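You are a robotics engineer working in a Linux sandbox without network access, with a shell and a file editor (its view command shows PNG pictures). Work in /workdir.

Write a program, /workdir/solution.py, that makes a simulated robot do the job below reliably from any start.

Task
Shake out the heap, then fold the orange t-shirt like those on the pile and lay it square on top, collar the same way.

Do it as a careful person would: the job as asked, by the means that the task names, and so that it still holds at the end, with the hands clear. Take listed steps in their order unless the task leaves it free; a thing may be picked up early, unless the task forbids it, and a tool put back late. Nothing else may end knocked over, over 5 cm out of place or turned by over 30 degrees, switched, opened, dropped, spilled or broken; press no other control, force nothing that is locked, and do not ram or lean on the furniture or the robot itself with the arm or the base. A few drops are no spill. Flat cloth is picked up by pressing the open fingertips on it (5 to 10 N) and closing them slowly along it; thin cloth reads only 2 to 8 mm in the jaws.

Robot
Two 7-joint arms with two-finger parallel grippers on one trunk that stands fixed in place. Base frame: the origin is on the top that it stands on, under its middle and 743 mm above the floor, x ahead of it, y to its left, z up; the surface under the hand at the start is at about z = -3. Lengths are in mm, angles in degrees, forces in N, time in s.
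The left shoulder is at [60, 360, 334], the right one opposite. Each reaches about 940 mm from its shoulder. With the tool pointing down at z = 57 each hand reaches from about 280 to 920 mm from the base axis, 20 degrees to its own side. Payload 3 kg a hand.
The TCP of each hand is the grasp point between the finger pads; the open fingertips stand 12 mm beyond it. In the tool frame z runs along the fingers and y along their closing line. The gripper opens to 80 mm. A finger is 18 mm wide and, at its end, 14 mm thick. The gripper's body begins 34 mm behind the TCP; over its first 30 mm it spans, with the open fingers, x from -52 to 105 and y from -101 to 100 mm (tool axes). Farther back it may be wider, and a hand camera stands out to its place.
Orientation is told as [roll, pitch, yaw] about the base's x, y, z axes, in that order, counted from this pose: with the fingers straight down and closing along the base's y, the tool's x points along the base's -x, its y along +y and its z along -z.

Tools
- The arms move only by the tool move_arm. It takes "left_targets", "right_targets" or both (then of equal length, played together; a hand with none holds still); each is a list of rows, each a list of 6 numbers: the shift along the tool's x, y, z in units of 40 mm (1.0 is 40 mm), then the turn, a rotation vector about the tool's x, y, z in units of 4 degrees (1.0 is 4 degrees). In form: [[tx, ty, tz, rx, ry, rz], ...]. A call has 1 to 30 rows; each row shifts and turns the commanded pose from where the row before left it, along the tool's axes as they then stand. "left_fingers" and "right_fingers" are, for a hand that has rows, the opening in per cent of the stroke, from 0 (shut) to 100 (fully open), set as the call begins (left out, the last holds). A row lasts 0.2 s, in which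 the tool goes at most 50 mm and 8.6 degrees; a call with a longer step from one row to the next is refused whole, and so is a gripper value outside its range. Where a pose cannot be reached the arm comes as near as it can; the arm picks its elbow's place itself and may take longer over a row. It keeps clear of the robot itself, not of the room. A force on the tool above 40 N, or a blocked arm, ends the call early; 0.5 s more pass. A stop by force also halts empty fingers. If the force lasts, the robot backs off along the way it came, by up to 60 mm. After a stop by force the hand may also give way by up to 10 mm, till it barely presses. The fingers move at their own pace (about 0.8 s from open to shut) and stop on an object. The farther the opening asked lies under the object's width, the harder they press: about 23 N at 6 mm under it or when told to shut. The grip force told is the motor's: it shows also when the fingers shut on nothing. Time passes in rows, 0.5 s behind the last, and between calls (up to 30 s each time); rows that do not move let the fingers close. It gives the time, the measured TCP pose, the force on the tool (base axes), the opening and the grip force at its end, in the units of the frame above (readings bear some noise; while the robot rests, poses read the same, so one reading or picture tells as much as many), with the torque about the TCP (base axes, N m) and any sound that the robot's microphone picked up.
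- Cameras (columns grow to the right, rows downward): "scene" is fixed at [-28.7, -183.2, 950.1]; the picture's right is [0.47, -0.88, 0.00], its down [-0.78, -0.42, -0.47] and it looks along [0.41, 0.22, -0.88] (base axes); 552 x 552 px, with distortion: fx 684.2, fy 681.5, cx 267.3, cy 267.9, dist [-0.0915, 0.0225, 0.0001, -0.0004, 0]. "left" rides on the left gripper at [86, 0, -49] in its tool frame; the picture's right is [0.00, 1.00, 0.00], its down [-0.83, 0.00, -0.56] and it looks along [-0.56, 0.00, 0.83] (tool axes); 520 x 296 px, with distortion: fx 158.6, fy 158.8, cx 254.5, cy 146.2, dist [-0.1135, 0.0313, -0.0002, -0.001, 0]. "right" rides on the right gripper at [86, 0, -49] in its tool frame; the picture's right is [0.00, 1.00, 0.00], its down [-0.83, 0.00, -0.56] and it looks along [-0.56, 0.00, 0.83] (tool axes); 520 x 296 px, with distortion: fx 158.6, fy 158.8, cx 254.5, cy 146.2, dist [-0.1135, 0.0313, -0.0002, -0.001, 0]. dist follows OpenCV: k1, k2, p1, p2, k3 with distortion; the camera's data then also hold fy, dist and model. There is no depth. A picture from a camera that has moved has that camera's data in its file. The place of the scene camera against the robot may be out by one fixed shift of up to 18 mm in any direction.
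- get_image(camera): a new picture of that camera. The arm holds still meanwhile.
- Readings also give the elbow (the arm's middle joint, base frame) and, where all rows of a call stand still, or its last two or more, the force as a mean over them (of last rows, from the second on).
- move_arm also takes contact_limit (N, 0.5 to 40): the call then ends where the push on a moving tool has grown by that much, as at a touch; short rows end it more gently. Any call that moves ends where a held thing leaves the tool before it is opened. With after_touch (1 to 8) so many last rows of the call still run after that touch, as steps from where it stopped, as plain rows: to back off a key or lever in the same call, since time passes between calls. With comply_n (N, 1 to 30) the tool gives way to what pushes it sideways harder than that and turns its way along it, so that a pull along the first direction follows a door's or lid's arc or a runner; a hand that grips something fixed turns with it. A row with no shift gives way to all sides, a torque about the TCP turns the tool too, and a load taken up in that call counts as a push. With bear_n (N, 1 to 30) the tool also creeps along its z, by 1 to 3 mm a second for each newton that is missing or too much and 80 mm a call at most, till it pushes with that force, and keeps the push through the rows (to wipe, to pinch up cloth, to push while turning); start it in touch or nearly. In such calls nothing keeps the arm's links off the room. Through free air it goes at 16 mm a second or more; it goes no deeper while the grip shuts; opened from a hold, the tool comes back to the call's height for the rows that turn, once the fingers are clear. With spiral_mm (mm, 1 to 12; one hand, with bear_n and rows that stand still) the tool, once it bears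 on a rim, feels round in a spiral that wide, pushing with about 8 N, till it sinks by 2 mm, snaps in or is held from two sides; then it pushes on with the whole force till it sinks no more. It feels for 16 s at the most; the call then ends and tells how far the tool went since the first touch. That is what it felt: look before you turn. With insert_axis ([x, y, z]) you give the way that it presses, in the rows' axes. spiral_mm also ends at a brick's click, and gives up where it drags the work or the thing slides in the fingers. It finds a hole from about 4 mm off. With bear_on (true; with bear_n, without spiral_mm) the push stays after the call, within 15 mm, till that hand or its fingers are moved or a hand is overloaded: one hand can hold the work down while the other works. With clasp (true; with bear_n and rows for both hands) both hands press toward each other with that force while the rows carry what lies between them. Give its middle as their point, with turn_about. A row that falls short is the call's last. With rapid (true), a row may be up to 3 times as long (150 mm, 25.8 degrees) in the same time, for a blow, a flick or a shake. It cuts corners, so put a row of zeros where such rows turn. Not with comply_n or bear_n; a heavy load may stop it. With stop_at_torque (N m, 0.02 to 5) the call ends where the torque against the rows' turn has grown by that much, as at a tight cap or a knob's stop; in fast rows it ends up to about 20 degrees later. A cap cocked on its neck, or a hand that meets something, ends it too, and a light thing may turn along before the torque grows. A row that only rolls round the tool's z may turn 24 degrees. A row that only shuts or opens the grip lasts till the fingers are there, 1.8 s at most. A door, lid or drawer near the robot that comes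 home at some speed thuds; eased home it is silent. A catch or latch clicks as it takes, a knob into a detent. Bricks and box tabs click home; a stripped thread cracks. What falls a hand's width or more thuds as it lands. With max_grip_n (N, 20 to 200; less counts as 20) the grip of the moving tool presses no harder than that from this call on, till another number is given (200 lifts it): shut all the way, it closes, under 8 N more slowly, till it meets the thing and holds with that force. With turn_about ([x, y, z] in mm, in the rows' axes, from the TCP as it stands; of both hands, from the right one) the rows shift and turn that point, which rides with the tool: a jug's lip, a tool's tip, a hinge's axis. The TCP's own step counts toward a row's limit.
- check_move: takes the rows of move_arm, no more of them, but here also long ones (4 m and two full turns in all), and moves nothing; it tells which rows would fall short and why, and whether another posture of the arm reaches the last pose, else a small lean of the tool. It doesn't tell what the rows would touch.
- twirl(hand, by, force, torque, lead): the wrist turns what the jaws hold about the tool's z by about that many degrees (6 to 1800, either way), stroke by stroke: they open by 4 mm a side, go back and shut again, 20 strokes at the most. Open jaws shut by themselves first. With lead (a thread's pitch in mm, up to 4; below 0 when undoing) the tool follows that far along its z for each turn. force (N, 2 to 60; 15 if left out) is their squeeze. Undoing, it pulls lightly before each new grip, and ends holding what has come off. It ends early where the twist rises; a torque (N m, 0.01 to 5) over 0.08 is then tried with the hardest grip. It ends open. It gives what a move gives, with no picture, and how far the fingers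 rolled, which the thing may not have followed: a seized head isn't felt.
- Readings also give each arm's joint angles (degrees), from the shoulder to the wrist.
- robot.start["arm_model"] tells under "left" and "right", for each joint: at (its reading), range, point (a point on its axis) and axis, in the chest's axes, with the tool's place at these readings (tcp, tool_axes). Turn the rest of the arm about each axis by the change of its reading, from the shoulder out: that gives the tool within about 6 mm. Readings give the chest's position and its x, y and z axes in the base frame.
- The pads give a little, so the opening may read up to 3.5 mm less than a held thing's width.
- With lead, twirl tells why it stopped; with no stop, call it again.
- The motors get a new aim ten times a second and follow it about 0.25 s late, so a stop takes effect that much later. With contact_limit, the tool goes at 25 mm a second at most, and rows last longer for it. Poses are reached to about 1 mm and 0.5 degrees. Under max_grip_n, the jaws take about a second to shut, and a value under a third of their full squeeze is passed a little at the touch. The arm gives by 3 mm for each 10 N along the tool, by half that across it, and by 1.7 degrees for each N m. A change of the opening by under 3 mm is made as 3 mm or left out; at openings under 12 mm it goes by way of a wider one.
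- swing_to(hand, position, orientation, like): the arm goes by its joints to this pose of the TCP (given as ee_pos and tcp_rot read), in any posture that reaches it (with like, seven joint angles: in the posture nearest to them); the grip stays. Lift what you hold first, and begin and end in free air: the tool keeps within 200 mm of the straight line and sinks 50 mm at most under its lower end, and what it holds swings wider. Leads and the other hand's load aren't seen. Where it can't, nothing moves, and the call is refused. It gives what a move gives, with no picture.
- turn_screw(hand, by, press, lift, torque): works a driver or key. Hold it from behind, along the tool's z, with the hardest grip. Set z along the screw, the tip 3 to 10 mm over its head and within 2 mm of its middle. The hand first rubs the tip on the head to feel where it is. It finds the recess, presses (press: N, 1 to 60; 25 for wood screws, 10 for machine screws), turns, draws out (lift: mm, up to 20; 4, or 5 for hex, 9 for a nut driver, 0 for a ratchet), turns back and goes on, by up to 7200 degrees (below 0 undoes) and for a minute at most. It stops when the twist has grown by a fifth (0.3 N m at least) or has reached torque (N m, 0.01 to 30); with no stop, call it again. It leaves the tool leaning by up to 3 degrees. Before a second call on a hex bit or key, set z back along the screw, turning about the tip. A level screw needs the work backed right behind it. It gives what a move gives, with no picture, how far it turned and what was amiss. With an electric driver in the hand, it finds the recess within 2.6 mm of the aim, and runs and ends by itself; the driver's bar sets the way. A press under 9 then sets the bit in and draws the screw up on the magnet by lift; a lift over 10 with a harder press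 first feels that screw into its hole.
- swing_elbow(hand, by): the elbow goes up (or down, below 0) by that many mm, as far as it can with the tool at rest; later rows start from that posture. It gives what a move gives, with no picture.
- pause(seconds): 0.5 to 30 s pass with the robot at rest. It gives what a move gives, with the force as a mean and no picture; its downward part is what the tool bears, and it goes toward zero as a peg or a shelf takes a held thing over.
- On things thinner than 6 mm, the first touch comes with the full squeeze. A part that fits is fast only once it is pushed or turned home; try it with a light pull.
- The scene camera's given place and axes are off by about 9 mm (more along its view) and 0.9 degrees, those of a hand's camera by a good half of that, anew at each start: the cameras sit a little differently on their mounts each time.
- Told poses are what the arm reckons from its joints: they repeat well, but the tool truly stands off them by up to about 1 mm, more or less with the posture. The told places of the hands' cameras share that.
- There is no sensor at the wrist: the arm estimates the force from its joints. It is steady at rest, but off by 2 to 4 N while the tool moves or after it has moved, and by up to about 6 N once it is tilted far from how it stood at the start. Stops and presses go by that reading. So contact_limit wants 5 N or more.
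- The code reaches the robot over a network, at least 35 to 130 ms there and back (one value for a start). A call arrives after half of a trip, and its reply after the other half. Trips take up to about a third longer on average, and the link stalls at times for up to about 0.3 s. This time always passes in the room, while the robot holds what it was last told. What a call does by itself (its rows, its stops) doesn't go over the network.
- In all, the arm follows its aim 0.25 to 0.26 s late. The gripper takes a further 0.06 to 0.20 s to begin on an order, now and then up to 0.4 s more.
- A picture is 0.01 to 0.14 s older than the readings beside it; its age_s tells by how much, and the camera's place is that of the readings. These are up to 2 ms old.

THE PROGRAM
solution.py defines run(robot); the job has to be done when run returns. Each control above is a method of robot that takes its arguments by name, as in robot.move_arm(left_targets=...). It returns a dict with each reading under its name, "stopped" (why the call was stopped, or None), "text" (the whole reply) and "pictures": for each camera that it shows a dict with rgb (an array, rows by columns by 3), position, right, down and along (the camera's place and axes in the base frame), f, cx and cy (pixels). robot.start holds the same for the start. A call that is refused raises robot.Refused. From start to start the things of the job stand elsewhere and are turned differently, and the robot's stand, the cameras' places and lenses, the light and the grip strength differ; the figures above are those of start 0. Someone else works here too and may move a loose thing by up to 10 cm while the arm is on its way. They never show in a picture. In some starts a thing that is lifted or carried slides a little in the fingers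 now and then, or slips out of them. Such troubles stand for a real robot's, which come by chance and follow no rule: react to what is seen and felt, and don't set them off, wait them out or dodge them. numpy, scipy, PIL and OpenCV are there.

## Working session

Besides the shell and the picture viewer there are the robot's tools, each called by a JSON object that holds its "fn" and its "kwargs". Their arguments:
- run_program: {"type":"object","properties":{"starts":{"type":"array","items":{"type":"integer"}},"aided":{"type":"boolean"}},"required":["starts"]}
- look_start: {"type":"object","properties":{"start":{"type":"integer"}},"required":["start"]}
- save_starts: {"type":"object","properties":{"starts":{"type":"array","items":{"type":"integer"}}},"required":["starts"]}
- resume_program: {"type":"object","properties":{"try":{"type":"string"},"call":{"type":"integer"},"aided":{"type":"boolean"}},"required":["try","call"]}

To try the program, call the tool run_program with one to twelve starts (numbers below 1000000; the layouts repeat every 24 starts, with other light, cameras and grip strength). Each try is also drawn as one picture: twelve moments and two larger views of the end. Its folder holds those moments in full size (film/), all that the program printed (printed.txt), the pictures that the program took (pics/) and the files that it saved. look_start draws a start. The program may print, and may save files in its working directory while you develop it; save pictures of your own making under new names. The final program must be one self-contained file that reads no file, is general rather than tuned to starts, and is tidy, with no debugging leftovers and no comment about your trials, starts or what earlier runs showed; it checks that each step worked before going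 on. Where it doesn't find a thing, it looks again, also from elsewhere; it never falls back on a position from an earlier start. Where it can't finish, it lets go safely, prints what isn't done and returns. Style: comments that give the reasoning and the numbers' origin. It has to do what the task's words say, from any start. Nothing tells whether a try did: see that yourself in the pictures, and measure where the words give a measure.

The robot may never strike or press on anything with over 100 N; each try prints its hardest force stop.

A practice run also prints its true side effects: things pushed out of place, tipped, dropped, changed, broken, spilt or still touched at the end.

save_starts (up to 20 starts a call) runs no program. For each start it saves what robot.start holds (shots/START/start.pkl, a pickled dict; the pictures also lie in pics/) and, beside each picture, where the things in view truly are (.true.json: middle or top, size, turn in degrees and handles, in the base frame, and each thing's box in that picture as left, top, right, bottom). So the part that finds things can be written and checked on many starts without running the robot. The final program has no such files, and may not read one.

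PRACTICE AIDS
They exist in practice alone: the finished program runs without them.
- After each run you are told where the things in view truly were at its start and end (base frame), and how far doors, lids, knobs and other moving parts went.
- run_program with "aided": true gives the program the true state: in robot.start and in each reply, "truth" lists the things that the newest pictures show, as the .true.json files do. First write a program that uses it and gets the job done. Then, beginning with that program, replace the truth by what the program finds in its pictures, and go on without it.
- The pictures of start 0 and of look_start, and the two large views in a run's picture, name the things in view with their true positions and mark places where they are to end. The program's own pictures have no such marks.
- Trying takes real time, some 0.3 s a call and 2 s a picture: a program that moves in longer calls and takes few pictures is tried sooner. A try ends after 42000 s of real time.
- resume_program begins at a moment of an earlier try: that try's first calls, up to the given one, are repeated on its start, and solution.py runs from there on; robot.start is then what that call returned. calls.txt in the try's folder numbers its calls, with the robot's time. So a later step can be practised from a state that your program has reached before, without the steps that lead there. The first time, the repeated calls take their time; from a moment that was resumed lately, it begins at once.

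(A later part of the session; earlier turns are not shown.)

View /workdir/view/a.jpg

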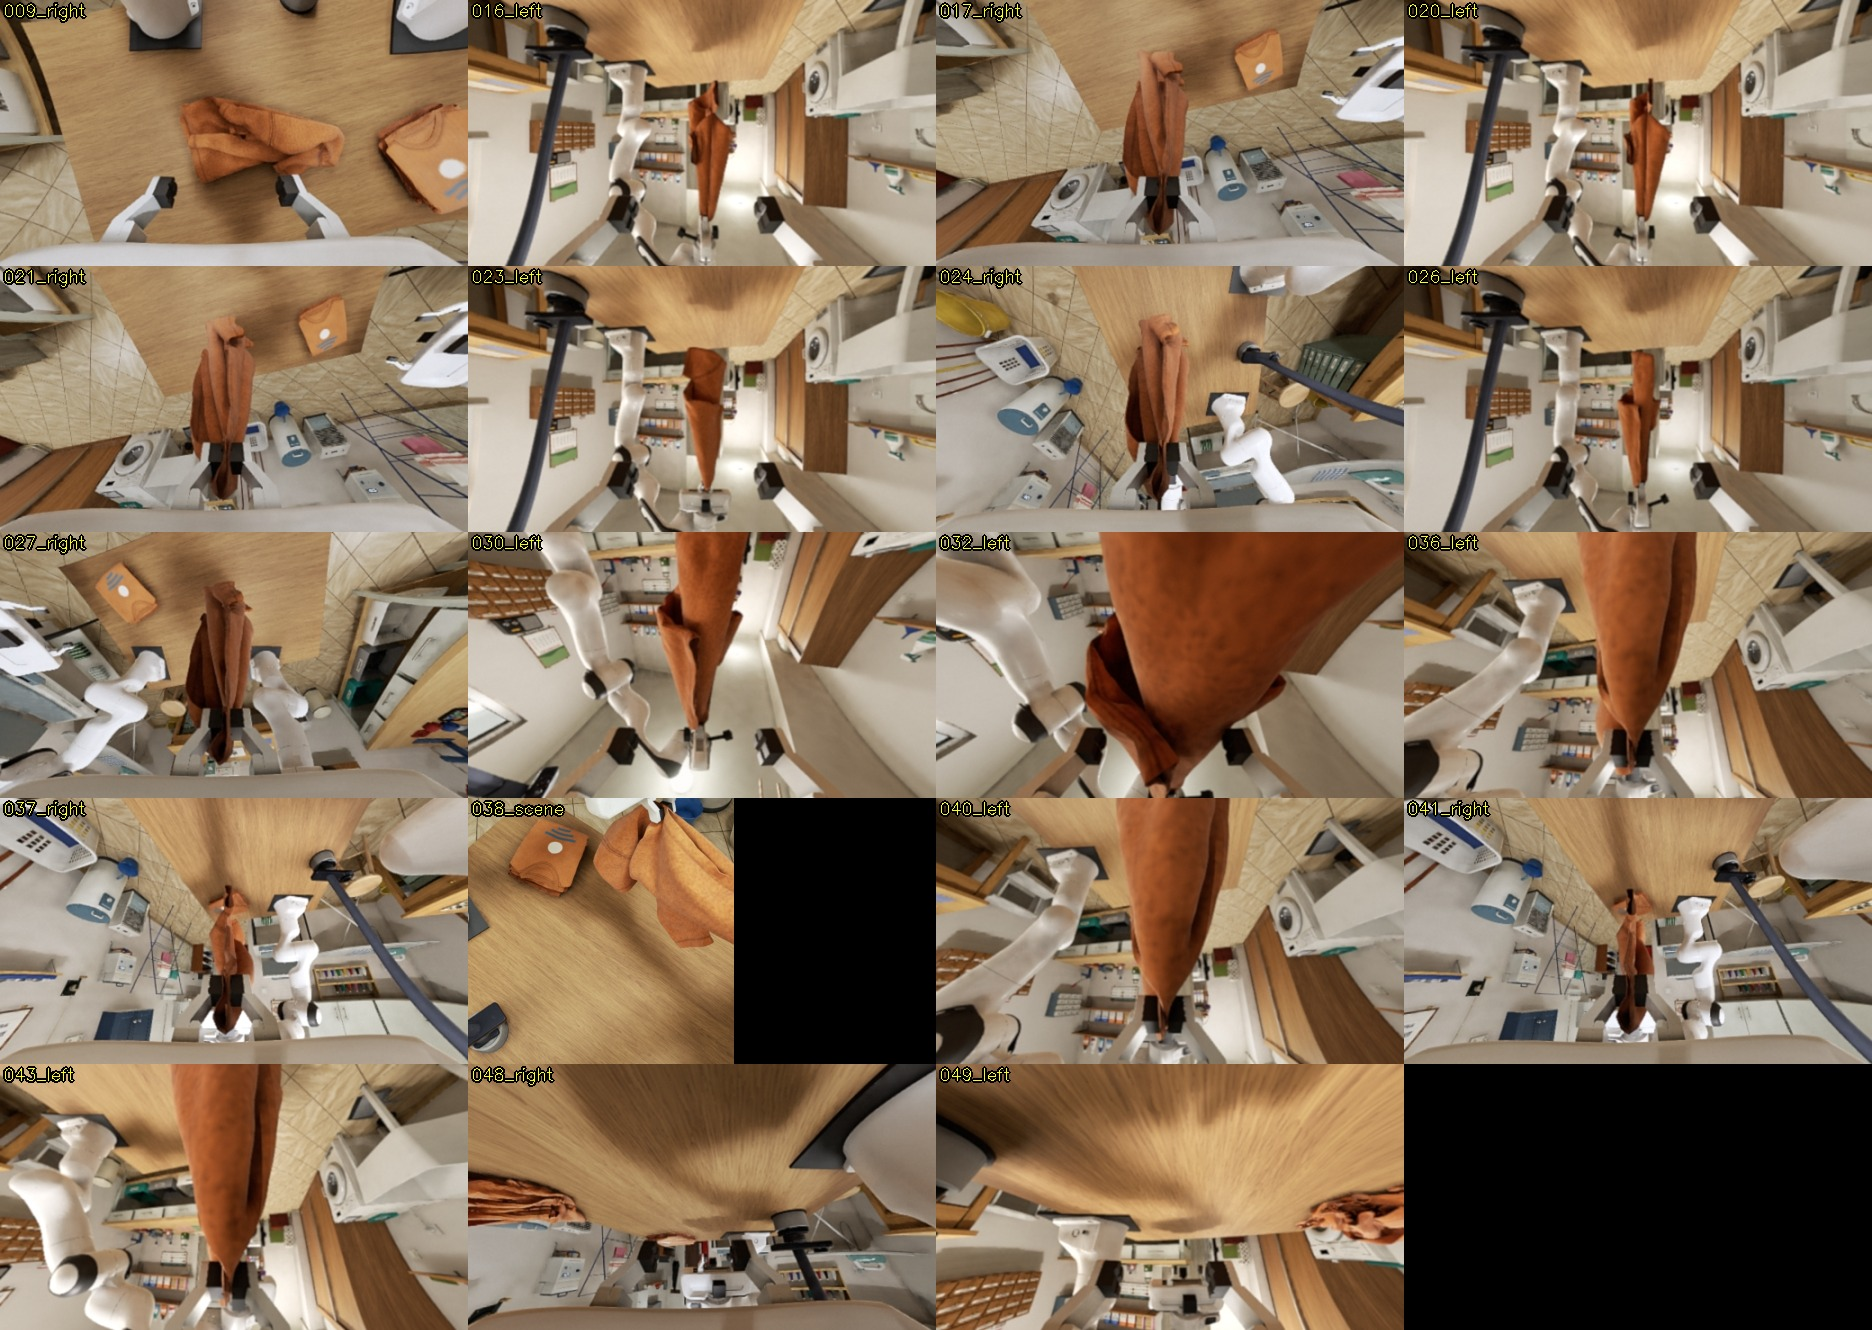

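View /workdir/view/b.jpg

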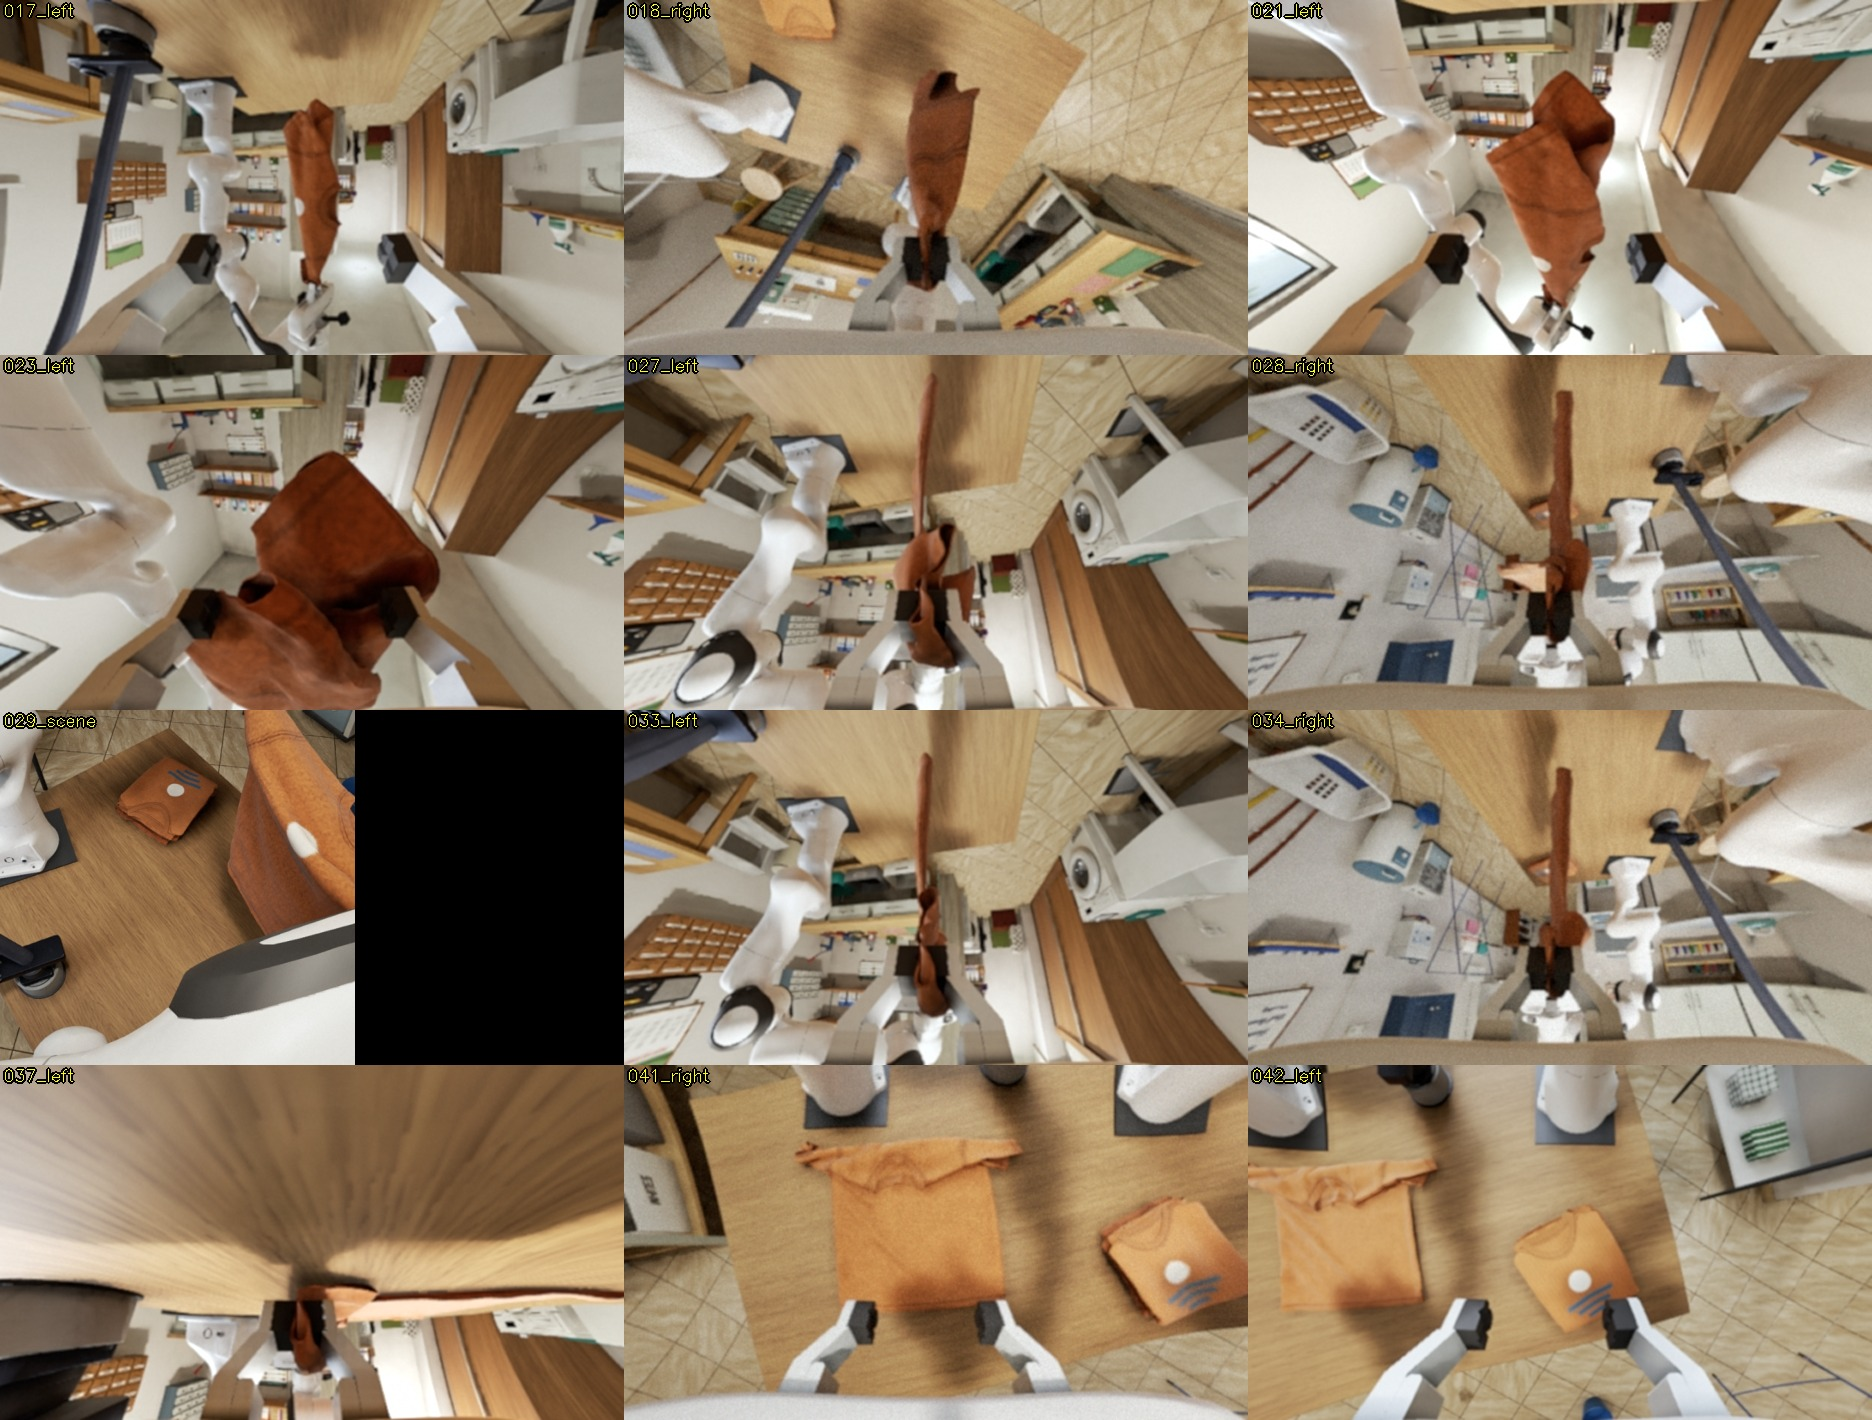

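```bash
cd /workdir; sed -i "/pickle.dump(r,open/d" dev/lib0.py; cat > dev/e3.py <<'E'
def run(robot):
    b=Bot(robot); T={}
    def pics(*c):
        for k in c:
            b.pic(k)
            for t in b.truth or []: T[(t['name'],t['centre'][2])]=t
    b.go(left=((430,250,450),ori(0,34)),right=((430,-250,450),ori(0,34)))
    pics('left','right')
    b.go(left=((350,180,450),ori(0,60)),right=((350,-180,450),ori(0,60)))
    pics('left','right')
    b.go(left=((540,330,400),ori(0,15)),right=((540,-330,400),ori(0,15)))
    pics('left','right')
    b.go(left=((400,450,420),ori(-45,34)),right=((400,-450,420),ori(45,34)))
    pics('left','right','scene')
    b.go(left=((430,0,300),ori(-45,34)))
    pics('left')
    b.go(left=((400,450,420),ori(-45,34)),right=((430,0,300),ori(45,34)))
    pics('right')
    pickle.dump(T,open('truth.pkl','wb'))
    r=robot.check_move(right_targets=[[0,0,1,0,0,0],[-10,0,10,0,0,0],[0,0,0,0,0,60]]); print(r.keys(), r['text'])
    r=robot.check_move(right_targets=[[0,0,1,0,0,0]],left_targets=[[0,0,1,0,0,0]]); print({k:v for k,v in r.items() if k!='pictures'})
    print('.'*1500)
E
cat dev/lib0.py dev/e3.py > solution.py; sed -i "s/print('.'\*1500)/print(' '*1500)/" solution.py
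```

```text
(no output)
```

{"fn": "run_program", "kwargs": {"starts": [0,1,2,3,4,5,6,7,8,9,10,11], "aided": true}}

```text
start 0: the program ran to its end; ended at 16 s after 19 calls; force stops 0; side effects: none; picture: runs/006_start0/film.png
truly, at the start (base frame, mm): orange t-shirt middle [198.0, -199.0, 32.0], its own corners (two of the hem, then the upper outer ends) [[259.0, -222.0, -2.0], [189.0, -223.0, -2.0], [131.0, -122.0, 1.0], [205.0, -155.0, -2.0]], the middle of its top edge [208.0, -169.0, 65.0], 17% lying open; folded orange t-shirt middle [526.0, -571.0, 28.0], turned -57.0 degrees; folded orange t-shirt middle [536.0, -570.0, 7.0], turned -59.0 degrees
truly, at the end (base frame, mm): orange t-shirt middle [198.0, -199.0, 32.0], its own corners (two of the hem, then the upper outer ends) [[259.0, -222.0, -2.0], [189.0, -223.0, -2.0], [131.0, -122.0, 1.0], [205.0, -155.0, -2.0]], the middle of its top edge [208.0, -169.0, 65.0], 17% lying open
t=12.0] go stop=None l:[431.8, 0.4, 299.9] [0.2, 33.7, -44.9] F[0.2, 1.4, 1.7] w80.1 r:[400.2, -449.1, 420.2] [-0.3, 34.1, 44.8] F[0.6, -1.2, -3.4] w80.1
[19s t=15.7] go stop=None l:[400.5, 449.5, 421.6] [0.0, 34.2, -45.0] F[-2.0, 1.6, 0.0] w80.1 r:[429.0, -0.7, 302.0] [0.0, 34.0, 44.9] F[-2.1, -3.4, -3.6] w80.1
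dict_keys(['stopped', 'text', 'right hand would fall short', 'truth', 'pictures']) right hand would fall short: row 2, 3 (row 2: joint 2 at its end (1 is at the shoulder); short by 60.0 mm and 0.0 degrees; no clear posture reaches the last pose from here)
{'stopped': None, 'text': 'every row is in reach', 'every row is in reach': '', 'truth': [{'name': 'orange t-shirt', 'centre': [198.0, -199.0, 32.0], 'corners': [[100.0, -129.0, 1.0], [99.0, -266.0, -1.0], [294.0, -217.0, 61.0], [258.0, -125.0, 30.0]], 'top_z': 101.0, 'own_corners': [[259.0, -222.0, -2.0], [189.0, -223.0, -2.0], [131.0, -122.0, 1.0], [205.0, -155.0, -2.0]], 'lies_open': 0.17, 'neck': [208.0, -169.0, 65.0]}]}

start 1: the program ran to its end; ended at 16 s after 19 calls; force stops 0; side effects: none; picture: runs/006_start1/film.png
truly, at the start (base frame, mm): orange t-shirt middle [239.0, -25.0, 31.0], its own corners (two of the hem, then the upper outer ends) [[269.0, 32.0, -3.0], [262.0, -37.0, -3.0], [155.0, -82.0, 0.0], [196.0, -14.0, -3.0]], the middle of its top edge [211.0, -12.0, 65.0], 17% lying open; folded orange t-shirt middle [597.0, 203.0, 27.0], turned 65.0 degrees; folded orange t-shirt middle [585.0, 210.0, 6.0], turned 63.0 degrees
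truly, at the end (base frame, mm): orange t-shirt middle [239.0, -25.0, 31.0], its own corners (two of the hem, then the upper outer ends) [[269.0, 32.0, -3.0], [262.0, -37.0, -3.0], [155.0, -82.0, 0.0], [196.0, -14.0, -3.0]], the middle of its top edge [211.0, -12.0, 65.0], 17% lying open; folded orange t-shirt middle [597.0, 203.0, 27.0], turned 65.0 degrees; folded orange t-shirt middle [585.0, 210.0, 6.0], turned 63.0 degrees
] F[-0.5, -1.2, -1.0] w80.0
dict_keys(['stopped', 'text', 'right hand would fall short', 'truth', 'pictures']) right hand would fall short: row 2, 3 (row 2: joint 2 at its end (1 is at the shoulder); short by 60.0 mm and 0.0 degrees; no clear posture reaches the last pose from here)
{'stopped': None, 'text': 'every row is in reach', 'every row is in reach': '', 'truth': [{'name': 'orange t-shirt', 'centre': [239.0, -25.0, 31.0], 'corners': [[158.0, -115.0, 0.0], [303.0, -124.0, 7.0], [268.0, 68.0, 60.0], [173.0, 43.0, 29.0]], 'top_z': 100.0, 'own_corners': [[269.0, 32.0, -3.0], [262.0, -37.0, -3.0], [155.0, -82.0, 0.0], [196.0, -14.0, -3.0]], 'lies_open': 0.17, 'neck': [211.0, -12.0, 65.0]}, {'name': 'folded orange t-shirt', 'centre': [597.0, 203.0, 27.0], 'size': [215.0, 244.0, 21.0], 'yaw': 65.0, 'tilt': 0, 'foot_top_z': [17.0, 37.0]}, {'name': 'folded orange t-shirt', 'centre': [585.0, 210.0, 6.0], 'size': [215.0, 244.0, 21.0], 'yaw': 63.0, 'tilt': 0, 'foot_top_z': [-6.0, 18.0]}]}

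start 2: the program ran to its end; ended at 15 s after 19 calls; force stops 0; side effects: none; picture: runs/006_start2/film.png
truly, at the start (base frame, mm): orange t-shirt middle [412.0, -149.0, 29.0], its own corners (two of the hem, then the upper outer ends) [[361.0, -110.0, -5.0], [427.0, -128.0, -5.0], [454.0, -241.0, -2.0], [393.0, -190.0, -6.0]], the middle of its top edge [394.0, -175.0, 62.0], 17% lying open
truly, at the end (base frame, mm): orange t-shirt middle [412.0, -149.0, 29.0], its own corners (two of the hem, then the upper outer ends) [[361.0, -110.0, -5.0], [427.0, -128.0, -5.0], [454.0, -241.0, -2.0], [393.0, -190.0, -6.0]], the middle of its top edge [394.0, -175.0, 62.0], 17% lying open; folded orange t-shirt middle [445.0, 353.0, 25.0], turned 122.0 degrees; folded orange t-shirt middle [433.0, 347.0, 4.0], turned 119.0 degrees
, -0.5] w80.0
dict_keys(['stopped', 'text', 'right hand would fall short', 'truth', 'pictures']) right hand would fall short: row 2, 3 (row 2: joint 2 at its end (1 is at the shoulder); short by 64.0 mm and 0.0 degrees; no clear posture reaches the last pose from here)
{'stopped': None, 'text': 'every row is in reach', 'every row is in reach': '', 'truth': [{'name': 'orange t-shirt', 'centre': [412.0, -149.0, 29.0], 'corners': [[487.0, -244.0, -3.0], [520.0, -103.0, 5.0], [325.0, -105.0, 57.0], [334.0, -203.0, 27.0]], 'top_z': 98.0, 'own_corners': [[361.0, -110.0, -5.0], [427.0, -128.0, -5.0], [454.0, -241.0, -2.0], [393.0, -190.0, -6.0]], 'lies_open': 0.17, 'neck': [394.0, -175.0, 62.0]}, {'name': 'folded orange t-shirt', 'centre': [445.0, 353.0, 25.0], 'size': [215.0, 244.0, 21.0], 'yaw': 122.0, 'tilt': 0, 'foot_top_z': [14.0, 35.0]}, {'name': 'folded orange t-shirt', 'centre': [433.0, 347.0, 4.0], 'size':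 [215.0, 244.0, 21.0], 'yaw': 119.0, 'tilt': 0, 'foot_top_z': [-8.0, 16.0]}]}

start 3: the program ran to its end; ended at 15 s after 19 calls; force stops 0; side effects: none; picture: runs/006_start3/film.png
truly, at the start (base frame, mm): orange t-shirt middle [258.0, 10.0, 27.0], its own corners (two of the hem, then the upper outer ends) [[305.0, 55.0, -6.0], [276.0, -8.0, -6.0], [161.0, -18.0, -4.0], [221.0, 35.0, -7.0]], the middle of its top edge [235.0, 31.0, 61.0], 17% lying open; folded orange t-shirt middle [677.0, 173.0, 23.0], turned 50.0 degrees; folded orange t-shirt middle [667.0, 183.0, 2.0], turned 48.0 degrees
truly, at the end (base frame, mm): orange t-shirt middle [258.0, 10.0, 27.0], its own corners (two of the hem, then the upper outer ends) [[305.0, 55.0, -6.0], [276.0, -8.0, -6.0], [161.0, -18.0, -4.0], [221.0, 35.0, -7.0]], the middle of its top edge [235.0, 31.0, 61.0], 17% lying open; folded orange t-shirt middle [677.0, 173.0, 23.0], turned 50.0 degrees; folded orange t-shirt middle [667.0, 183.0, 2.0], turned 48.0 degrees
45.0] F[-1.6, -1.4, 0.9] w80.0
dict_keys(['stopped', 'text', 'right hand would fall short', 'truth', 'pictures']) right hand would fall short: row 2, 3 (row 2: joint 2 at its end (1 is at the shoulder); short by 63.0 mm and 0.0 degrees; no clear posture reaches the last pose from here)
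{'stopped': None, 'text': 'every row is in reach', 'every row is in reach': '', 'truth': [{'name': 'orange t-shirt', 'centre': [258.0, 10.0, 27.0], 'corners': [[153.0, -50.0, -4.0], [277.0, -108.0, -5.0], [315.0, 89.0, 56.0], [216.0, 95.0, 25.0]], 'top_z': 96.0, 'own_corners': [[305.0, 55.0, -6.0], [276.0, -8.0, -6.0], [161.0, -18.0, -4.0], [221.0, 35.0, -7.0]], 'lies_open': 0.17, 'neck': [235.0, 31.0, 61.0]}, {'name': 'folded orange t-shirt', 'centre': [677.0, 173.0, 23.0], 'size': [215.0, 244.0, 21.0], 'yaw': 50.0, 'tilt': 0, 'foot_top_z': [13.0, 34.0]}, {'name': 'folded orange t-shirt', 'centre': [667.0, 183.0, 2.0], 'size': [215.0, 244.0, 21.0], 'yaw': 48.0, 'tilt': 0, 'foot_top_z': [-9.0, 14.0]}]}

start 4: the program ran to its end; ended at 14 s after 19 calls; force stops 0; side effects: none; picture: runs/006_start4/film.png
truly, at the start (base frame, mm): orange t-shirt middle [207.0, -22.0, 33.0], its own corners (two of the hem, then the upper outer ends) [[260.0, 15.0, 0.0], [222.0, -43.0, 0.0], [106.0, -35.0, 2.0], [174.0, 8.0, -1.0]], the middle of its top edge [188.0, 2.0, 67.0], 17% lying open; folded orange t-shirt middle [592.0, 191.0, 29.0], turned 18.0 degrees; folded orange t-shirt middle [595.0, 201.0, 9.0], turned 15.0 degrees
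truly, at the end (base frame, mm): orange t-shirt middle [207.0, -22.0, 33.0], its own corners (two of the hem, then the upper outer ends) [[260.0, 15.0, 0.0], [222.0, -43.0, 0.0], [106.0, -35.0, 2.0], [174.0, 8.0, -1.0]], the middle of its top edge [188.0, 2.0, 67.0], 17% lying open; folded orange t-shirt middle [592.0, 191.0, 29.0], turned 18.0 degrees; folded orange t-shirt middle [595.0, 201.0, 9.0], turned 15.0 degrees
3, 44.9] F[-0.6, -0.9, -1.1] w80.0
dict_keys(['stopped', 'text', 'right hand would fall short', 'truth', 'pictures']) right hand would fall short: row 2, 3 (row 2: joint 2 at its end (1 is at the shoulder); short by 61.0 mm and 0.0 degrees; no clear posture reaches the last pose from here)
{'stopped': None, 'text': 'every row is in reach', 'every row is in reach': '', 'truth': [{'name': 'orange t-shirt', 'centre': [207.0, -22.0, 33.0], 'corners': [[94.0, -65.0, 2.0], [218.0, -139.0, 10.0], [275.0, 47.0, 62.0], [178.0, 68.0, 32.0]], 'top_z': 102.0, 'own_corners': [[260.0, 15.0, 0.0], [222.0, -43.0, 0.0], [106.0, -35.0, 2.0], [174.0, 8.0, -1.0]], 'lies_open': 0.17, 'neck': [188.0, 2.0, 67.0]}, {'name': 'folded orange t-shirt', 'centre': [592.0, 191.0, 29.0], 'size': [215.0, 244.0, 21.0], 'yaw': 18.0, 'tilt': 0, 'foot_top_z': [19.0, 40.0]}, {'name': 'folded orange t-shirt', 'centre': [595.0, 201.0, 9.0], 'size': [215.0, 244.0, 21.0], 'yaw': 15.0, 'tilt': 0, 'foot_top_z': [-3.0, 21.0]}]}

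start 5: the program ran to its end; ended at 15 s after 19 calls; force stops 0; side effects: none; picture: runs/006_start5/film.png
truly, at the start (base frame, mm): orange t-shirt middle [223.0, 96.0, 33.0], its own corners (two of the hem, then the upper outer ends) [[202.0, 34.0, -1.0], [198.0, 104.0, -1.0], [296.0, 166.0, 1.0], [267.0, 92.0, -2.0]], the middle of its top edge [253.0, 88.0, 66.0], 17% lying open
truly, at the end (base frame, mm): orange t-shirt middle [223.0, 96.0, 33.0], its own corners (two of the hem, then the upper outer ends) [[202.0, 34.0, -1.0], [198.0, 104.0, -1.0], [296.0, 166.0, 1.0], [267.0, 92.0, -2.0]], the middle of its top edge [253.0, 88.0, 66.0], 17% lying open
-0.8] w80.0
[15s t=10.8] go stop=None l:[432.0, -0.5, 299.1] [0.4, 34.2, -44.6] F[-1.2, -0.6, 0.7] w80.0 r:[399.8, -450.1, 418.4] [0.0, 33.8, 45.0] F[1.8, 0.6, -1.7] w80.0
[18s t=14.4] go stop=None l:[400.4, 449.8, 417.8] [0.0, 33.9, -44.9] F[-0.8, -0.6, 1.0] w80.0 r:[431.5, -1.0, 300.7] [0.0, 33.8, 45.0] F[2.0, 0.5, -0.2] w80.0
dict_keys(['stopped', 'text', 'right hand would fall short', 'truth', 'pictures']) right hand would fall short: row 2, 3 (row 2: joint 2 at its end (1 is at the shoulder); short by 63.0 mm and 0.0 degrees; no clear posture reaches the last pose from here)
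{'stopped': None, 'text': 'every row is in reach', 'every row is in reach': '', 'truth': [{'name': 'orange t-shirt', 'centre': [223.0, 96.0, 33.0], 'corners': [[288.0, 197.0, 1.0], [144.0, 183.0, 9.0], [210.0, 0.0, 61.0], [300.0, 40.0, 31.0]], 'top_z': 102.0, 'own_corners': [[202.0, 34.0, -1.0], [198.0, 104.0, -1.0], [296.0, 166.0, 1.0], [267.0, 92.0, -2.0]], 'lies_open': 0.17, 'neck': [253.0, 88.0, 66.0]}]}

start 6: the program ran to its end; ended at 15 s after 19 calls; force stops 0; side effects: none; picture: runs/006_start6/film.png
truly, at the start (base frame, mm): orange t-shirt middle [199.0, -14.0, 28.0], its own corners (two of the hem, then the upper outer ends) [[227.0, 45.0, -5.0], [223.0, -24.0, -6.0], [118.0, -75.0, -3.0], [156.0, -4.0, -6.0]], the middle of its top edge [171.0, -2.0, 62.0], 17% lying open; folded orange t-shirt middle [583.0, 147.0, 24.0], turned 60.0 degrees; folded orange t-shirt middle [573.0, 155.0, 3.0], turned 57.0 degrees
truly, at the end (base frame, mm): orange t-shirt middle [199.0, -14.0, 28.0], its own corners (two of the hem, then the upper outer ends) [[227.0, 45.0, -5.0], [223.0, -24.0, -6.0], [118.0, -75.0, -3.0], [156.0, -4.0, -6.0]], the middle of its top edge [171.0, -2.0, 62.0], 17% lying open; folded orange t-shirt middle [583.0, 147.0, 24.0], turned 60.0 degrees; folded orange t-shirt middle [573.0, 155.0, 3.0], turned 57.0 degrees
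.0] F[-1.1, 0.9, -0.2] w80.1
dict_keys(['stopped', 'text', 'right hand would fall short', 'truth', 'pictures']) right hand would fall short: row 2, 3 (row 2: joint 2 at its end (1 is at the shoulder); short by 61.0 mm and 0.0 degrees; no clear posture reaches the last pose from here)
{'stopped': None, 'text': 'every row is in reach', 'every row is in reach': '', 'truth': [{'name': 'orange t-shirt', 'centre': [199.0, -14.0, 28.0], 'corners': [[123.0, -107.0, -3.0], [267.0, -110.0, 4.0], [224.0, 80.0, 57.0], [130.0, 51.0, 26.0]], 'top_z': 97.0, 'own_corners': [[227.0, 45.0, -5.0], [223.0, -24.0, -6.0], [118.0, -75.0, -3.0], [156.0, -4.0, -6.0]], 'lies_open': 0.17, 'neck': [171.0, -2.0, 62.0]}, {'name': 'folded orange t-shirt', 'centre': [583.0, 147.0, 24.0], 'size': [215.0, 244.0, 21.0], 'yaw': 60.0, 'tilt': 0, 'foot_top_z': [14.0, 35.0]}, {'name': 'folded orange t-shirt', 'centre': [573.0, 155.0, 3.0], 'size': [215.0, 244.0, 21.0], 'yaw': 57.0, 'tilt': 0, 'foot_top_z': [-9.0, 15.0]}]}

start 7: the program ran to its end; ended at 15 s after 19 calls; force stops 0; side effects: none; picture: runs/006_start7/film.png
truly, at the start (base frame, mm): orange t-shirt middle [146.0, -155.0, 35.0], its own corners (two of the hem, then the upper outer ends) [[196.0, -195.0, 1.0], [130.0, -175.0, 1.0], [105.0, -62.0, 4.0], [165.0, -115.0, 1.0]], the middle of its top edge [163.0, -130.0, 69.0], 17% lying open; folded orange t-shirt middle [435.0, -476.0, 31.0], turned -23.0 degrees; folded orange t-shirt middle [443.0, -465.0, 10.0], turned -26.0 degrees
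truly, at the end (base frame, mm): orange t-shirt middle [146.0, -155.0, 35.0], its own corners (two of the hem, then the upper outer ends) [[196.0, -195.0, 1.0], [130.0, -175.0, 1.0], [105.0, -62.0, 4.0], [165.0, -115.0, 1.0]], the middle of its top edge [163.0, -130.0, 69.0], 17% lying open
[15s t=11.3] go stop=None l:[429.8, -0.4, 299.1] [0.3, 33.9, -44.7] F[0.2, 1.0, 1.6] w80.0 r:[399.9, -450.5, 418.8] [-0.6, 33.7, 44.8] F[0.5, 0.7, -1.8] w80.0
[18s t=14.2] go stop=None l:[401.7, 450.5, 420.6] [-0.1, 34.1, -44.9] F[-0.3, -0.5, 0.0] w80.0 r:[429.4, -0.4, 298.8] [-0.1, 34.3, 45.1] F[1.3, 0.6, -0.2] w80.0
dict_keys(['stopped', 'text', 'right hand would fall short', 'truth', 'pictures']) right hand would fall short: row 2, 3 (row 2: joint 2 at its end (1 is at the shoulder); short by 61.0 mm and 1.0 degrees; no clear posture reaches the last pose from here)
{'stopped': None, 'text': 'every row is in reach', 'every row is in reach': '', 'truth': [{'name': 'orange t-shirt', 'centre': [146.0, -155.0, 35.0], 'corners': [[73.0, -59.0, 4.0], [36.0, -198.0, 11.0], [231.0, -201.0, 64.0], [224.0, -102.0, 33.0]], 'top_z': 104.0, 'own_corners': [[196.0, -195.0, 1.0], [130.0, -175.0, 1.0], [105.0, -62.0, 4.0], [165.0, -115.0, 1.0]], 'lies_open': 0.17, 'neck': [163.0, -130.0, 69.0]}]}

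start 8: the program ran to its end; ended at 17 s after 19 calls; force stops 0; side effects: none; picture: runs/006_start8/film.png
truly, at the start (base frame, mm): orange t-shirt middle [152.0, -62.0, 31.0], its own corners (two of the hem, then the upper outer ends) [[133.0, 0.0, -3.0], [177.0, -54.0, -3.0], [134.0, -162.0, 0.0], [114.0, -84.0, -3.0]], the middle of its top edge [123.0, -73.0, 65.0], 17% lying open; folded orange t-shirt middle [389.0, 258.0, 27.0], turned 101.0 degrees; folded orange t-shirt middle [376.0, 258.0, 6.0], turned 98.0 degrees
truly, at the end (base frame, mm): orange t-shirt middle [152.0, -62.0, 31.0], its own corners (two of the hem, then the upper outer ends) [[133.0, 0.0, -3.0], [177.0, -54.0, -3.0], [134.0, -162.0, 0.0], [114.0, -84.0, -3.0]], the middle of its top edge [123.0, -73.0, 65.0], 17% lying open; folded orange t-shirt middle [389.0, 258.0, 27.0], turned 101.0 degrees; folded orange t-shirt middle [376.0, 258.0, 6.0], turned 98.0 degrees
.8] F[1.0, 2.2, -1.4] w80.0
dict_keys(['stopped', 'text', 'right hand would fall short', 'truth', 'pictures']) right hand would fall short: row 2, 3 (row 2: joint 2 at its end (1 is at the shoulder); short by 62.0 mm and 0.0 degrees; no clear posture reaches the last pose from here)
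{'stopped': None, 'text': 'every row is in reach', 'every row is in reach': '', 'truth': [{'name': 'orange t-shirt', 'centre': [152.0, -62.0, 31.0], 'corners': [[159.0, -182.0, 0.0], [267.0, -87.0, 7.0], [107.0, 24.0, 60.0], [57.0, -62.0, 29.0]], 'top_z': 100.0, 'own_corners': [[133.0, 0.0, -3.0], [177.0, -54.0, -3.0], [134.0, -162.0, 0.0], [114.0, -84.0, -3.0]], 'lies_open': 0.17, 'neck': [123.0, -73.0, 65.0]}, {'name': 'folded orange t-shirt', 'centre': [389.0, 258.0, 27.0], 'size': [215.0, 244.0, 21.0], 'yaw': 101.0, 'tilt': 0, 'foot_top_z': [17.0, 37.0]}, {'name': 'folded orange t-shirt', 'centre': [376.0, 258.0, 6.0], 'size': [215.0, 244.0, 21.0], 'yaw': 98.0, 'tilt': 0, 'foot_top_z': [-6.0, 18.0]}]}

start 9: the program ran to its end; ended at 15 s after 19 calls; force stops 0; side effects: none; picture: runs/006_start9/film.png
truly, at the start (base frame, mm): orange t-shirt middle [162.0, -93.0, 30.0], its own corners (two of the hem, then the upper outer ends) [[152.0, -30.0, -4.0], [188.0, -89.0, -4.0], [130.0, -190.0, -2.0], [121.0, -110.0, -5.0]], the middle of its top edge [132.0, -100.0, 63.0], 17% lying open; folded orange t-shirt middle [338.0, 277.0, 26.0], turned 116.0 degrees; folded orange t-shirt middle [326.0, 279.0, 5.0], turned 114.0 degrees
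truly, at the end (base frame, mm): orange t-shirt middle [162.0, -93.0, 30.0], its own corners (two of the hem, then the upper outer ends) [[152.0, -30.0, -4.0], [188.0, -89.0, -4.0], [130.0, -190.0, -2.0], [121.0, -110.0, -5.0]], the middle of its top edge [132.0, -100.0, 63.0], 17% lying open; folded orange t-shirt middle [338.0, 277.0, 26.0], turned 116.0 degrees; folded orange t-shirt middle [326.0, 279.0, 5.0], turned 114.0 degrees
.4, 0.6, -1.1] w80.0
dict_keys(['stopped', 'text', 'right hand would fall short', 'truth', 'pictures']) right hand would fall short: row 2, 3 (row 2: joint 2 at its end (1 is at the shoulder); short by 61.0 mm and 0.0 degrees; no clear posture reaches the last pose from here)
{'stopped': None, 'text': 'every row is in reach', 'every row is in reach': '', 'truth': [{'name': 'orange t-shirt', 'centre': [162.0, -93.0, 30.0], 'corners': [[152.0, -214.0, -2.0], [273.0, -134.0, 6.0], [129.0, -2.0, 58.0], [68.0, -80.0, 28.0]], 'top_z': 98.0, 'own_corners': [[152.0, -30.0, -4.0], [188.0, -89.0, -4.0], [130.0, -190.0, -2.0], [121.0, -110.0, -5.0]], 'lies_open': 0.17, 'neck': [132.0, -100.0, 63.0]}, {'name': 'folded orange t-shirt', 'centre': [338.0, 277.0, 26.0], 'size': [215.0, 244.0, 21.0], 'yaw': 116.0, 'tilt': 0, 'foot_top_z': [15.0, 36.0]}, {'name': 'folded orange t-shirt', 'centre': [326.0, 279.0, 5.0], 'size': [215.0, 244.0, 21.0], 'yaw': 114.0, 'tilt': 0, 'foot_top_z': [-7.0, 17.0]}]}

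start 10: the program ran to its end; ended at 15 s after 19 calls; force stops 0; side effects: none; picture: runs/006_start10/film.png
truly, at the start (base frame, mm): orange t-shirt middle [205.0, 128.0, 34.0], its own corners (two of the hem, then the upper outer ends) [[232.0, 187.0, 1.0], [228.0, 118.0, 0.0], [124.0, 67.0, 3.0], [161.0, 138.0, 0.0]], the middle of its top edge [176.0, 139.0, 68.0], 17% lying open; folded orange t-shirt middle [697.0, 143.0, 30.0], turned 33.0 degrees; folded orange t-shirt middle [701.0, 156.0, 9.0], turned 31.0 degrees
truly, at the end (base frame, mm): orange t-shirt middle [205.0, 128.0, 34.0], its own corners (two of the hem, then the upper outer ends) [[232.0, 187.0, 1.0], [228.0, 118.0, 0.0], [124.0, 67.0, 3.0], [161.0, 138.0, 0.0]], the middle of its top edge [176.0, 139.0, 68.0], 17% lying open; folded orange t-shirt middle [697.0, 143.0, 30.0], turned 33.0 degrees; folded orange t-shirt middle [701.0, 156.0, 9.0], turned 31.0 degrees
44.8] F[-2.0, -0.6, -0.3] w80.0
dict_keys(['stopped', 'text', 'right hand would fall short', 'truth', 'pictures']) right hand would fall short: row 2, 3 (row 2: joint 2 at its end (1 is at the shoulder); short by 63.0 mm and 0.0 degrees; no clear posture reaches the last pose from here)
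{'stopped': None, 'text': 'every row is in reach', 'every row is in reach': '', 'truth': [{'name': 'orange t-shirt', 'centre': [205.0, 128.0, 34.0], 'corners': [[129.0, 35.0, 3.0], [273.0, 33.0, 10.0], [229.0, 222.0, 63.0], [135.0, 192.0, 32.0]], 'top_z': 103.0, 'own_corners': [[232.0, 187.0, 1.0], [228.0, 118.0, 0.0], [124.0, 67.0, 3.0], [161.0, 138.0, 0.0]], 'lies_open': 0.17, 'neck': [176.0, 139.0, 68.0]}, {'name': 'folded orange t-shirt', 'centre': [697.0, 143.0, 30.0], 'size': [215.0, 244.0, 21.0], 'yaw': 33.0, 'tilt': 0, 'foot_top_z': [20.0, 41.0]}, {'name': 'folded orange t-shirt', 'centre': [701.0, 156.0, 9.0], 'size': [215.0, 244.0, 21.0], 'yaw': 31.0, 'tilt': 0, 'foot_top_z': [-3.0, 21.0]}]}

start 11: the program ran to its end; ended at 16 s after 19 calls; force stops 0; side effects: none; picture: runs/006_start11/film.png
truly, at the start (base frame, mm): orange t-shirt middle [330.0, 77.0, 29.0], its own corners (two of the hem, then the upper outer ends) [[277.0, 39.0, -5.0], [314.0, 98.0, -5.0], [430.0, 91.0, -2.0], [363.0, 47.0, -6.0]], the middle of its top edge [349.0, 53.0, 62.0], 17% lying open
truly, at the end (base frame, mm): orange t-shirt middle [330.0, 77.0, 29.0], its own corners (two of the hem, then the upper outer ends) [[277.0, 39.0, -5.0], [314.0, 98.0, -5.0], [430.0, 91.0, -2.0], [363.0, 47.0, -6.0]], the middle of its top edge [349.0, 53.0, 62.0], 17% lying open
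, 0.8] w80.1
[13s t=12.1] go stop=None l:[432.0, 0.7, 299.6] [-0.1, 34.2, -44.9] F[-0.5, 0.2, -0.7] w80.1 r:[400.3, -449.8, 419.2] [0.1, 33.6, 44.7] F[0.9, 0.3, 0.8] w80.1
[16s t=15.8] go stop=None l:[399.7, 448.2, 419.8] [0.0, 34.2, -44.9] F[-0.8, 1.8, -1.9] w80.1 r:[427.8, -1.0, 298.4] [-0.2, 34.4, 45.0] F[0.2, 0.5, 0.1] w80.1
dict_keys(['stopped', 'text', 'right hand would fall short', 'truth', 'pictures']) right hand would fall short: row 2, 3 (row 2: joint 2 at its end (1 is at the shoulder); short by 60.0 mm and 0.0 degrees; no clear posture reaches the last pose from here)
{'stopped': None, 'text': 'every row is in reach', 'every row is in reach': '', 'truth': [{'name': 'orange t-shirt', 'centre': [330.0, 77.0, 29.0], 'corners': [[442.0, 121.0, -3.0], [316.0, 194.0, 5.0], [262.0, 6.0, 57.0], [359.0, -13.0, 27.0]], 'top_z': 98.0, 'own_corners': [[277.0, 39.0, -5.0], [314.0, 98.0, -5.0], [430.0, 91.0, -2.0], [363.0, 47.0, -6.0]], 'lies_open': 0.17, 'neck': [349.0, 53.0, 62.0]}]}
```

```bash
cd /workdir; cat dev/lib0.py dev/e3.py > solution.py; sed -i "s/print('.'\*1500)/print('-'*3000)/" solution.py
```

```text
(no output)
```

{"fn": "run_program", "kwargs": {"starts": [12,13,14,15,16,17,18,19,20,21,22,23], "aided": true}}

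```text
start 12: the program ran to its end; ended at 17 s after 19 calls; force stops 0; side effects: none; picture: runs/007_start12/film.png
truly, at the start (base frame, mm): orange t-shirt middle [219.0, 35.0, 31.0], its own corners (two of the hem, then the upper outer ends) [[270.0, 76.0, -3.0], [235.0, 15.0, -3.0], [119.0, 17.0, 0.0], [184.0, 63.0, -3.0]], the middle of its top edge [198.0, 58.0, 65.0], 17% lying open; folded orange t-shirt middle [582.0, 227.0, 27.0], turned 56.0 degrees; folded orange t-shirt middle [572.0, 236.0, 6.0], turned 54.0 degrees
truly, at the end (base frame, mm): orange t-shirt middle [219.0, 35.0, 31.0], its own corners (two of the hem, then the upper outer ends) [[270.0, 76.0, -3.0], [235.0, 15.0, -3.0], [119.0, 17.0, 0.0], [184.0, 63.0, -3.0]], the middle of its top edge [198.0, 58.0, 65.0], 17% lying open; folded orange t-shirt middle [582.0, 227.0, 27.0], turned 56.0 degrees; folded orange t-shirt middle [572.0, 236.0, 6.0], turned 54.0 degrees
------------------------------------------------------------------------------------------------------------------------------------------------------------------------------------------------------------------------------------------------------------------------------------------------------------------------------------------------------------------------------------------------------------------------------------------------------------------------------------------------------------------------------------------------------------------------------------------------------------------------------------------------------------------------------------------------------------------------------------------------------------------------------------------------------------------------------------------------------------------------------------------------------------------------------------------------------------------------------------------------------------------------------------------------------------------------------------------------------------------------------------------------------------------------------------------------------------------------------------------------------------------------------------------------------------------------------------------------------------------------------------------------------------------------------------------------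---------------------------------------------------------------------------------------------------------------------------------------------------------------------------------------------------------------------------------------------------------------------------------------------------------------------------------------------------------------------------------------------------------------------------------------------------------------------------------------------------------------------------------------------------------------------------------------------------------------------------------------------------------------------------------------------------------------------------------------------------------------------------------------------------------------------------------------------------------------------------------------------------------------------------------------------------------------------------------------------------------------------------------------------------------------------------------------------------------------------------------------------------

start 13: the program ran to its end; ended at 15 s after 19 calls; force stops 0; side effects: none; picture: runs/007_start13/film.png
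truly, at the start (base frame, mm): orange t-shirt middle [227.0, 31.0, 35.0], its own corners (two of the hem, then the upper outer ends) [[246.0, 93.0, 1.0], [252.0, 24.0, 1.0], [156.0, -41.0, 4.0], [183.0, 35.0, 1.0]], the middle of its top edge [197.0, 39.0, 68.0], 17% lying open; folded orange t-shirt middle [652.0, 106.0, 31.0], turned 56.0 degrees; folded orange t-shirt middle [644.0, 117.0, 10.0], turned 53.0 degrees
truly, at the end (base frame, mm): orange t-shirt middle [227.0, 31.0, 35.0], its own corners (two of the hem, then the upper outer ends) [[246.0, 93.0, 1.0], [252.0, 24.0, 1.0], [156.0, -41.0, 4.0], [183.0, 35.0, 1.0]], the middle of its top edge [197.0, 39.0, 68.0], 17% lying open; folded orange t-shirt middle [652.0, 106.0, 31.0], turned 56.0 degrees; folded orange t-shirt middle [644.0, 117.0, 10.0], turned 53.0 degrees
----------------------------------------------------------------------------------------------------------------------------------------------------------------------------------------------------------------------------------------------------------------------------------------------------------------------------------------------------------------------------------------------------------------------------------------------------------------------------------------------------------------------------------------------------------------------------------------------------------------------------------------------------------------------------------------------------------------------------------------------------------------------------------------------------------------------------------------------------------------------------------------------------------------------------------------------------------------------------------------------------------------------------------------------------------------------------------------------------------------------------------------------------------------------------------------------------------------------------------------------------------------------------------------------------------------------------------------------------------------------------------------------------------------------------------------------------------------------------------------------------------------------------------------------------------------------------------------------------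-----------------------------------------------------------------------------------------------------------------------------------------------------------------------------------------------------------------------------------------------------------------------------------------------------------------------------------------------------------------------------------------------------------------------------------------------------------------------------------------------------------------------------------------------------------------------------------------------------------------------------------------------------------------------------------------------------------------------------------------------------------------------------------------------------------------------------------------------------------------------------------------------------------------------------------------------------------------------------------------------

start 14: the program ran to its end; ended at 14 s after 19 calls; force stops 0; side effects: none; picture: runs/007_start14/film.png
truly, at the start (base frame, mm): orange t-shirt middle [139.0, 68.0, 31.0], its own corners (two of the hem, then the upper outer ends) [[104.0, 14.0, -3.0], [117.0, 82.0, -3.0], [228.0, 117.0, 0.0], [181.0, 52.0, -4.0]], the middle of its top edge [166.0, 53.0, 64.0], 17% lying open
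truly, at the end (base frame, mm): orange t-shirt middle [139.0, 68.0, 31.0], its own corners (two of the hem, then the upper outer ends) [[104.0, 14.0, -3.0], [117.0, 82.0, -3.0], [228.0, 117.0, 0.0], [181.0, 52.0, -4.0]], the middle of its top edge [166.0, 53.0, 64.0], 17% lying open
------------------------------------------------------------------------------------------------------------------------------------------------------------------------------------------------------------------------------------------------------------------------------------------------------------------------------------------------------------------------------------------------------------------------------------------------------------------------------------------------------------------------------------------------------------------------------------------------------------------------------------------------------------------------------------------------------------------------------------------------------------------------------------------------------------------------------------------------------------------------------------------------------------------------------------------------------------------------------------------------------------------------------------------------------------------------------------------------------------------------------------------------------------------------------------------------------------------------------------------------------------------------------------------------------------------------------------------------------------------------------------------------------------------------------------------------------------------------------------------------------------------------------------------------------------------------------------------------------------------------------------------------------------------------------------------------------------------------------------------------------------------------------------------------------------------------------------------------------------------------------------------------------------------------------------------------------------------------------------------------------------------------------------------------------------------------------------------------------------------------------------------------------------------------------------------------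---------------------------------------------------------------------------------------------------------------------------------------------------------------------------------------------------------------------------------------------------------------------------------------------------------------------------------------------------------------------------------------------------

start 15: the program ran to its end; ended at 15 s after 19 calls; force stops 0; side effects: none; picture: runs/007_start15/film.png
truly, at the start (base frame, mm): orange t-shirt middle [200.0, 131.0, 32.0], its own corners (two of the hem, then the upper outer ends) [[155.0, 84.0, -2.0], [180.0, 148.0, -2.0], [295.0, 163.0, 1.0], [238.0, 108.0, -2.0]], the middle of its top edge [223.0, 111.0, 65.0], 17% lying open
truly, at the end (base frame, mm): orange t-shirt middle [200.0, 131.0, 32.0], its own corners (two of the hem, then the upper outer ends) [[155.0, 84.0, -2.0], [180.0, 148.0, -2.0], [295.0, 163.0, 1.0], [238.0, 108.0, -2.0]], the middle of its top edge [223.0, 111.0, 65.0], 17% lying open
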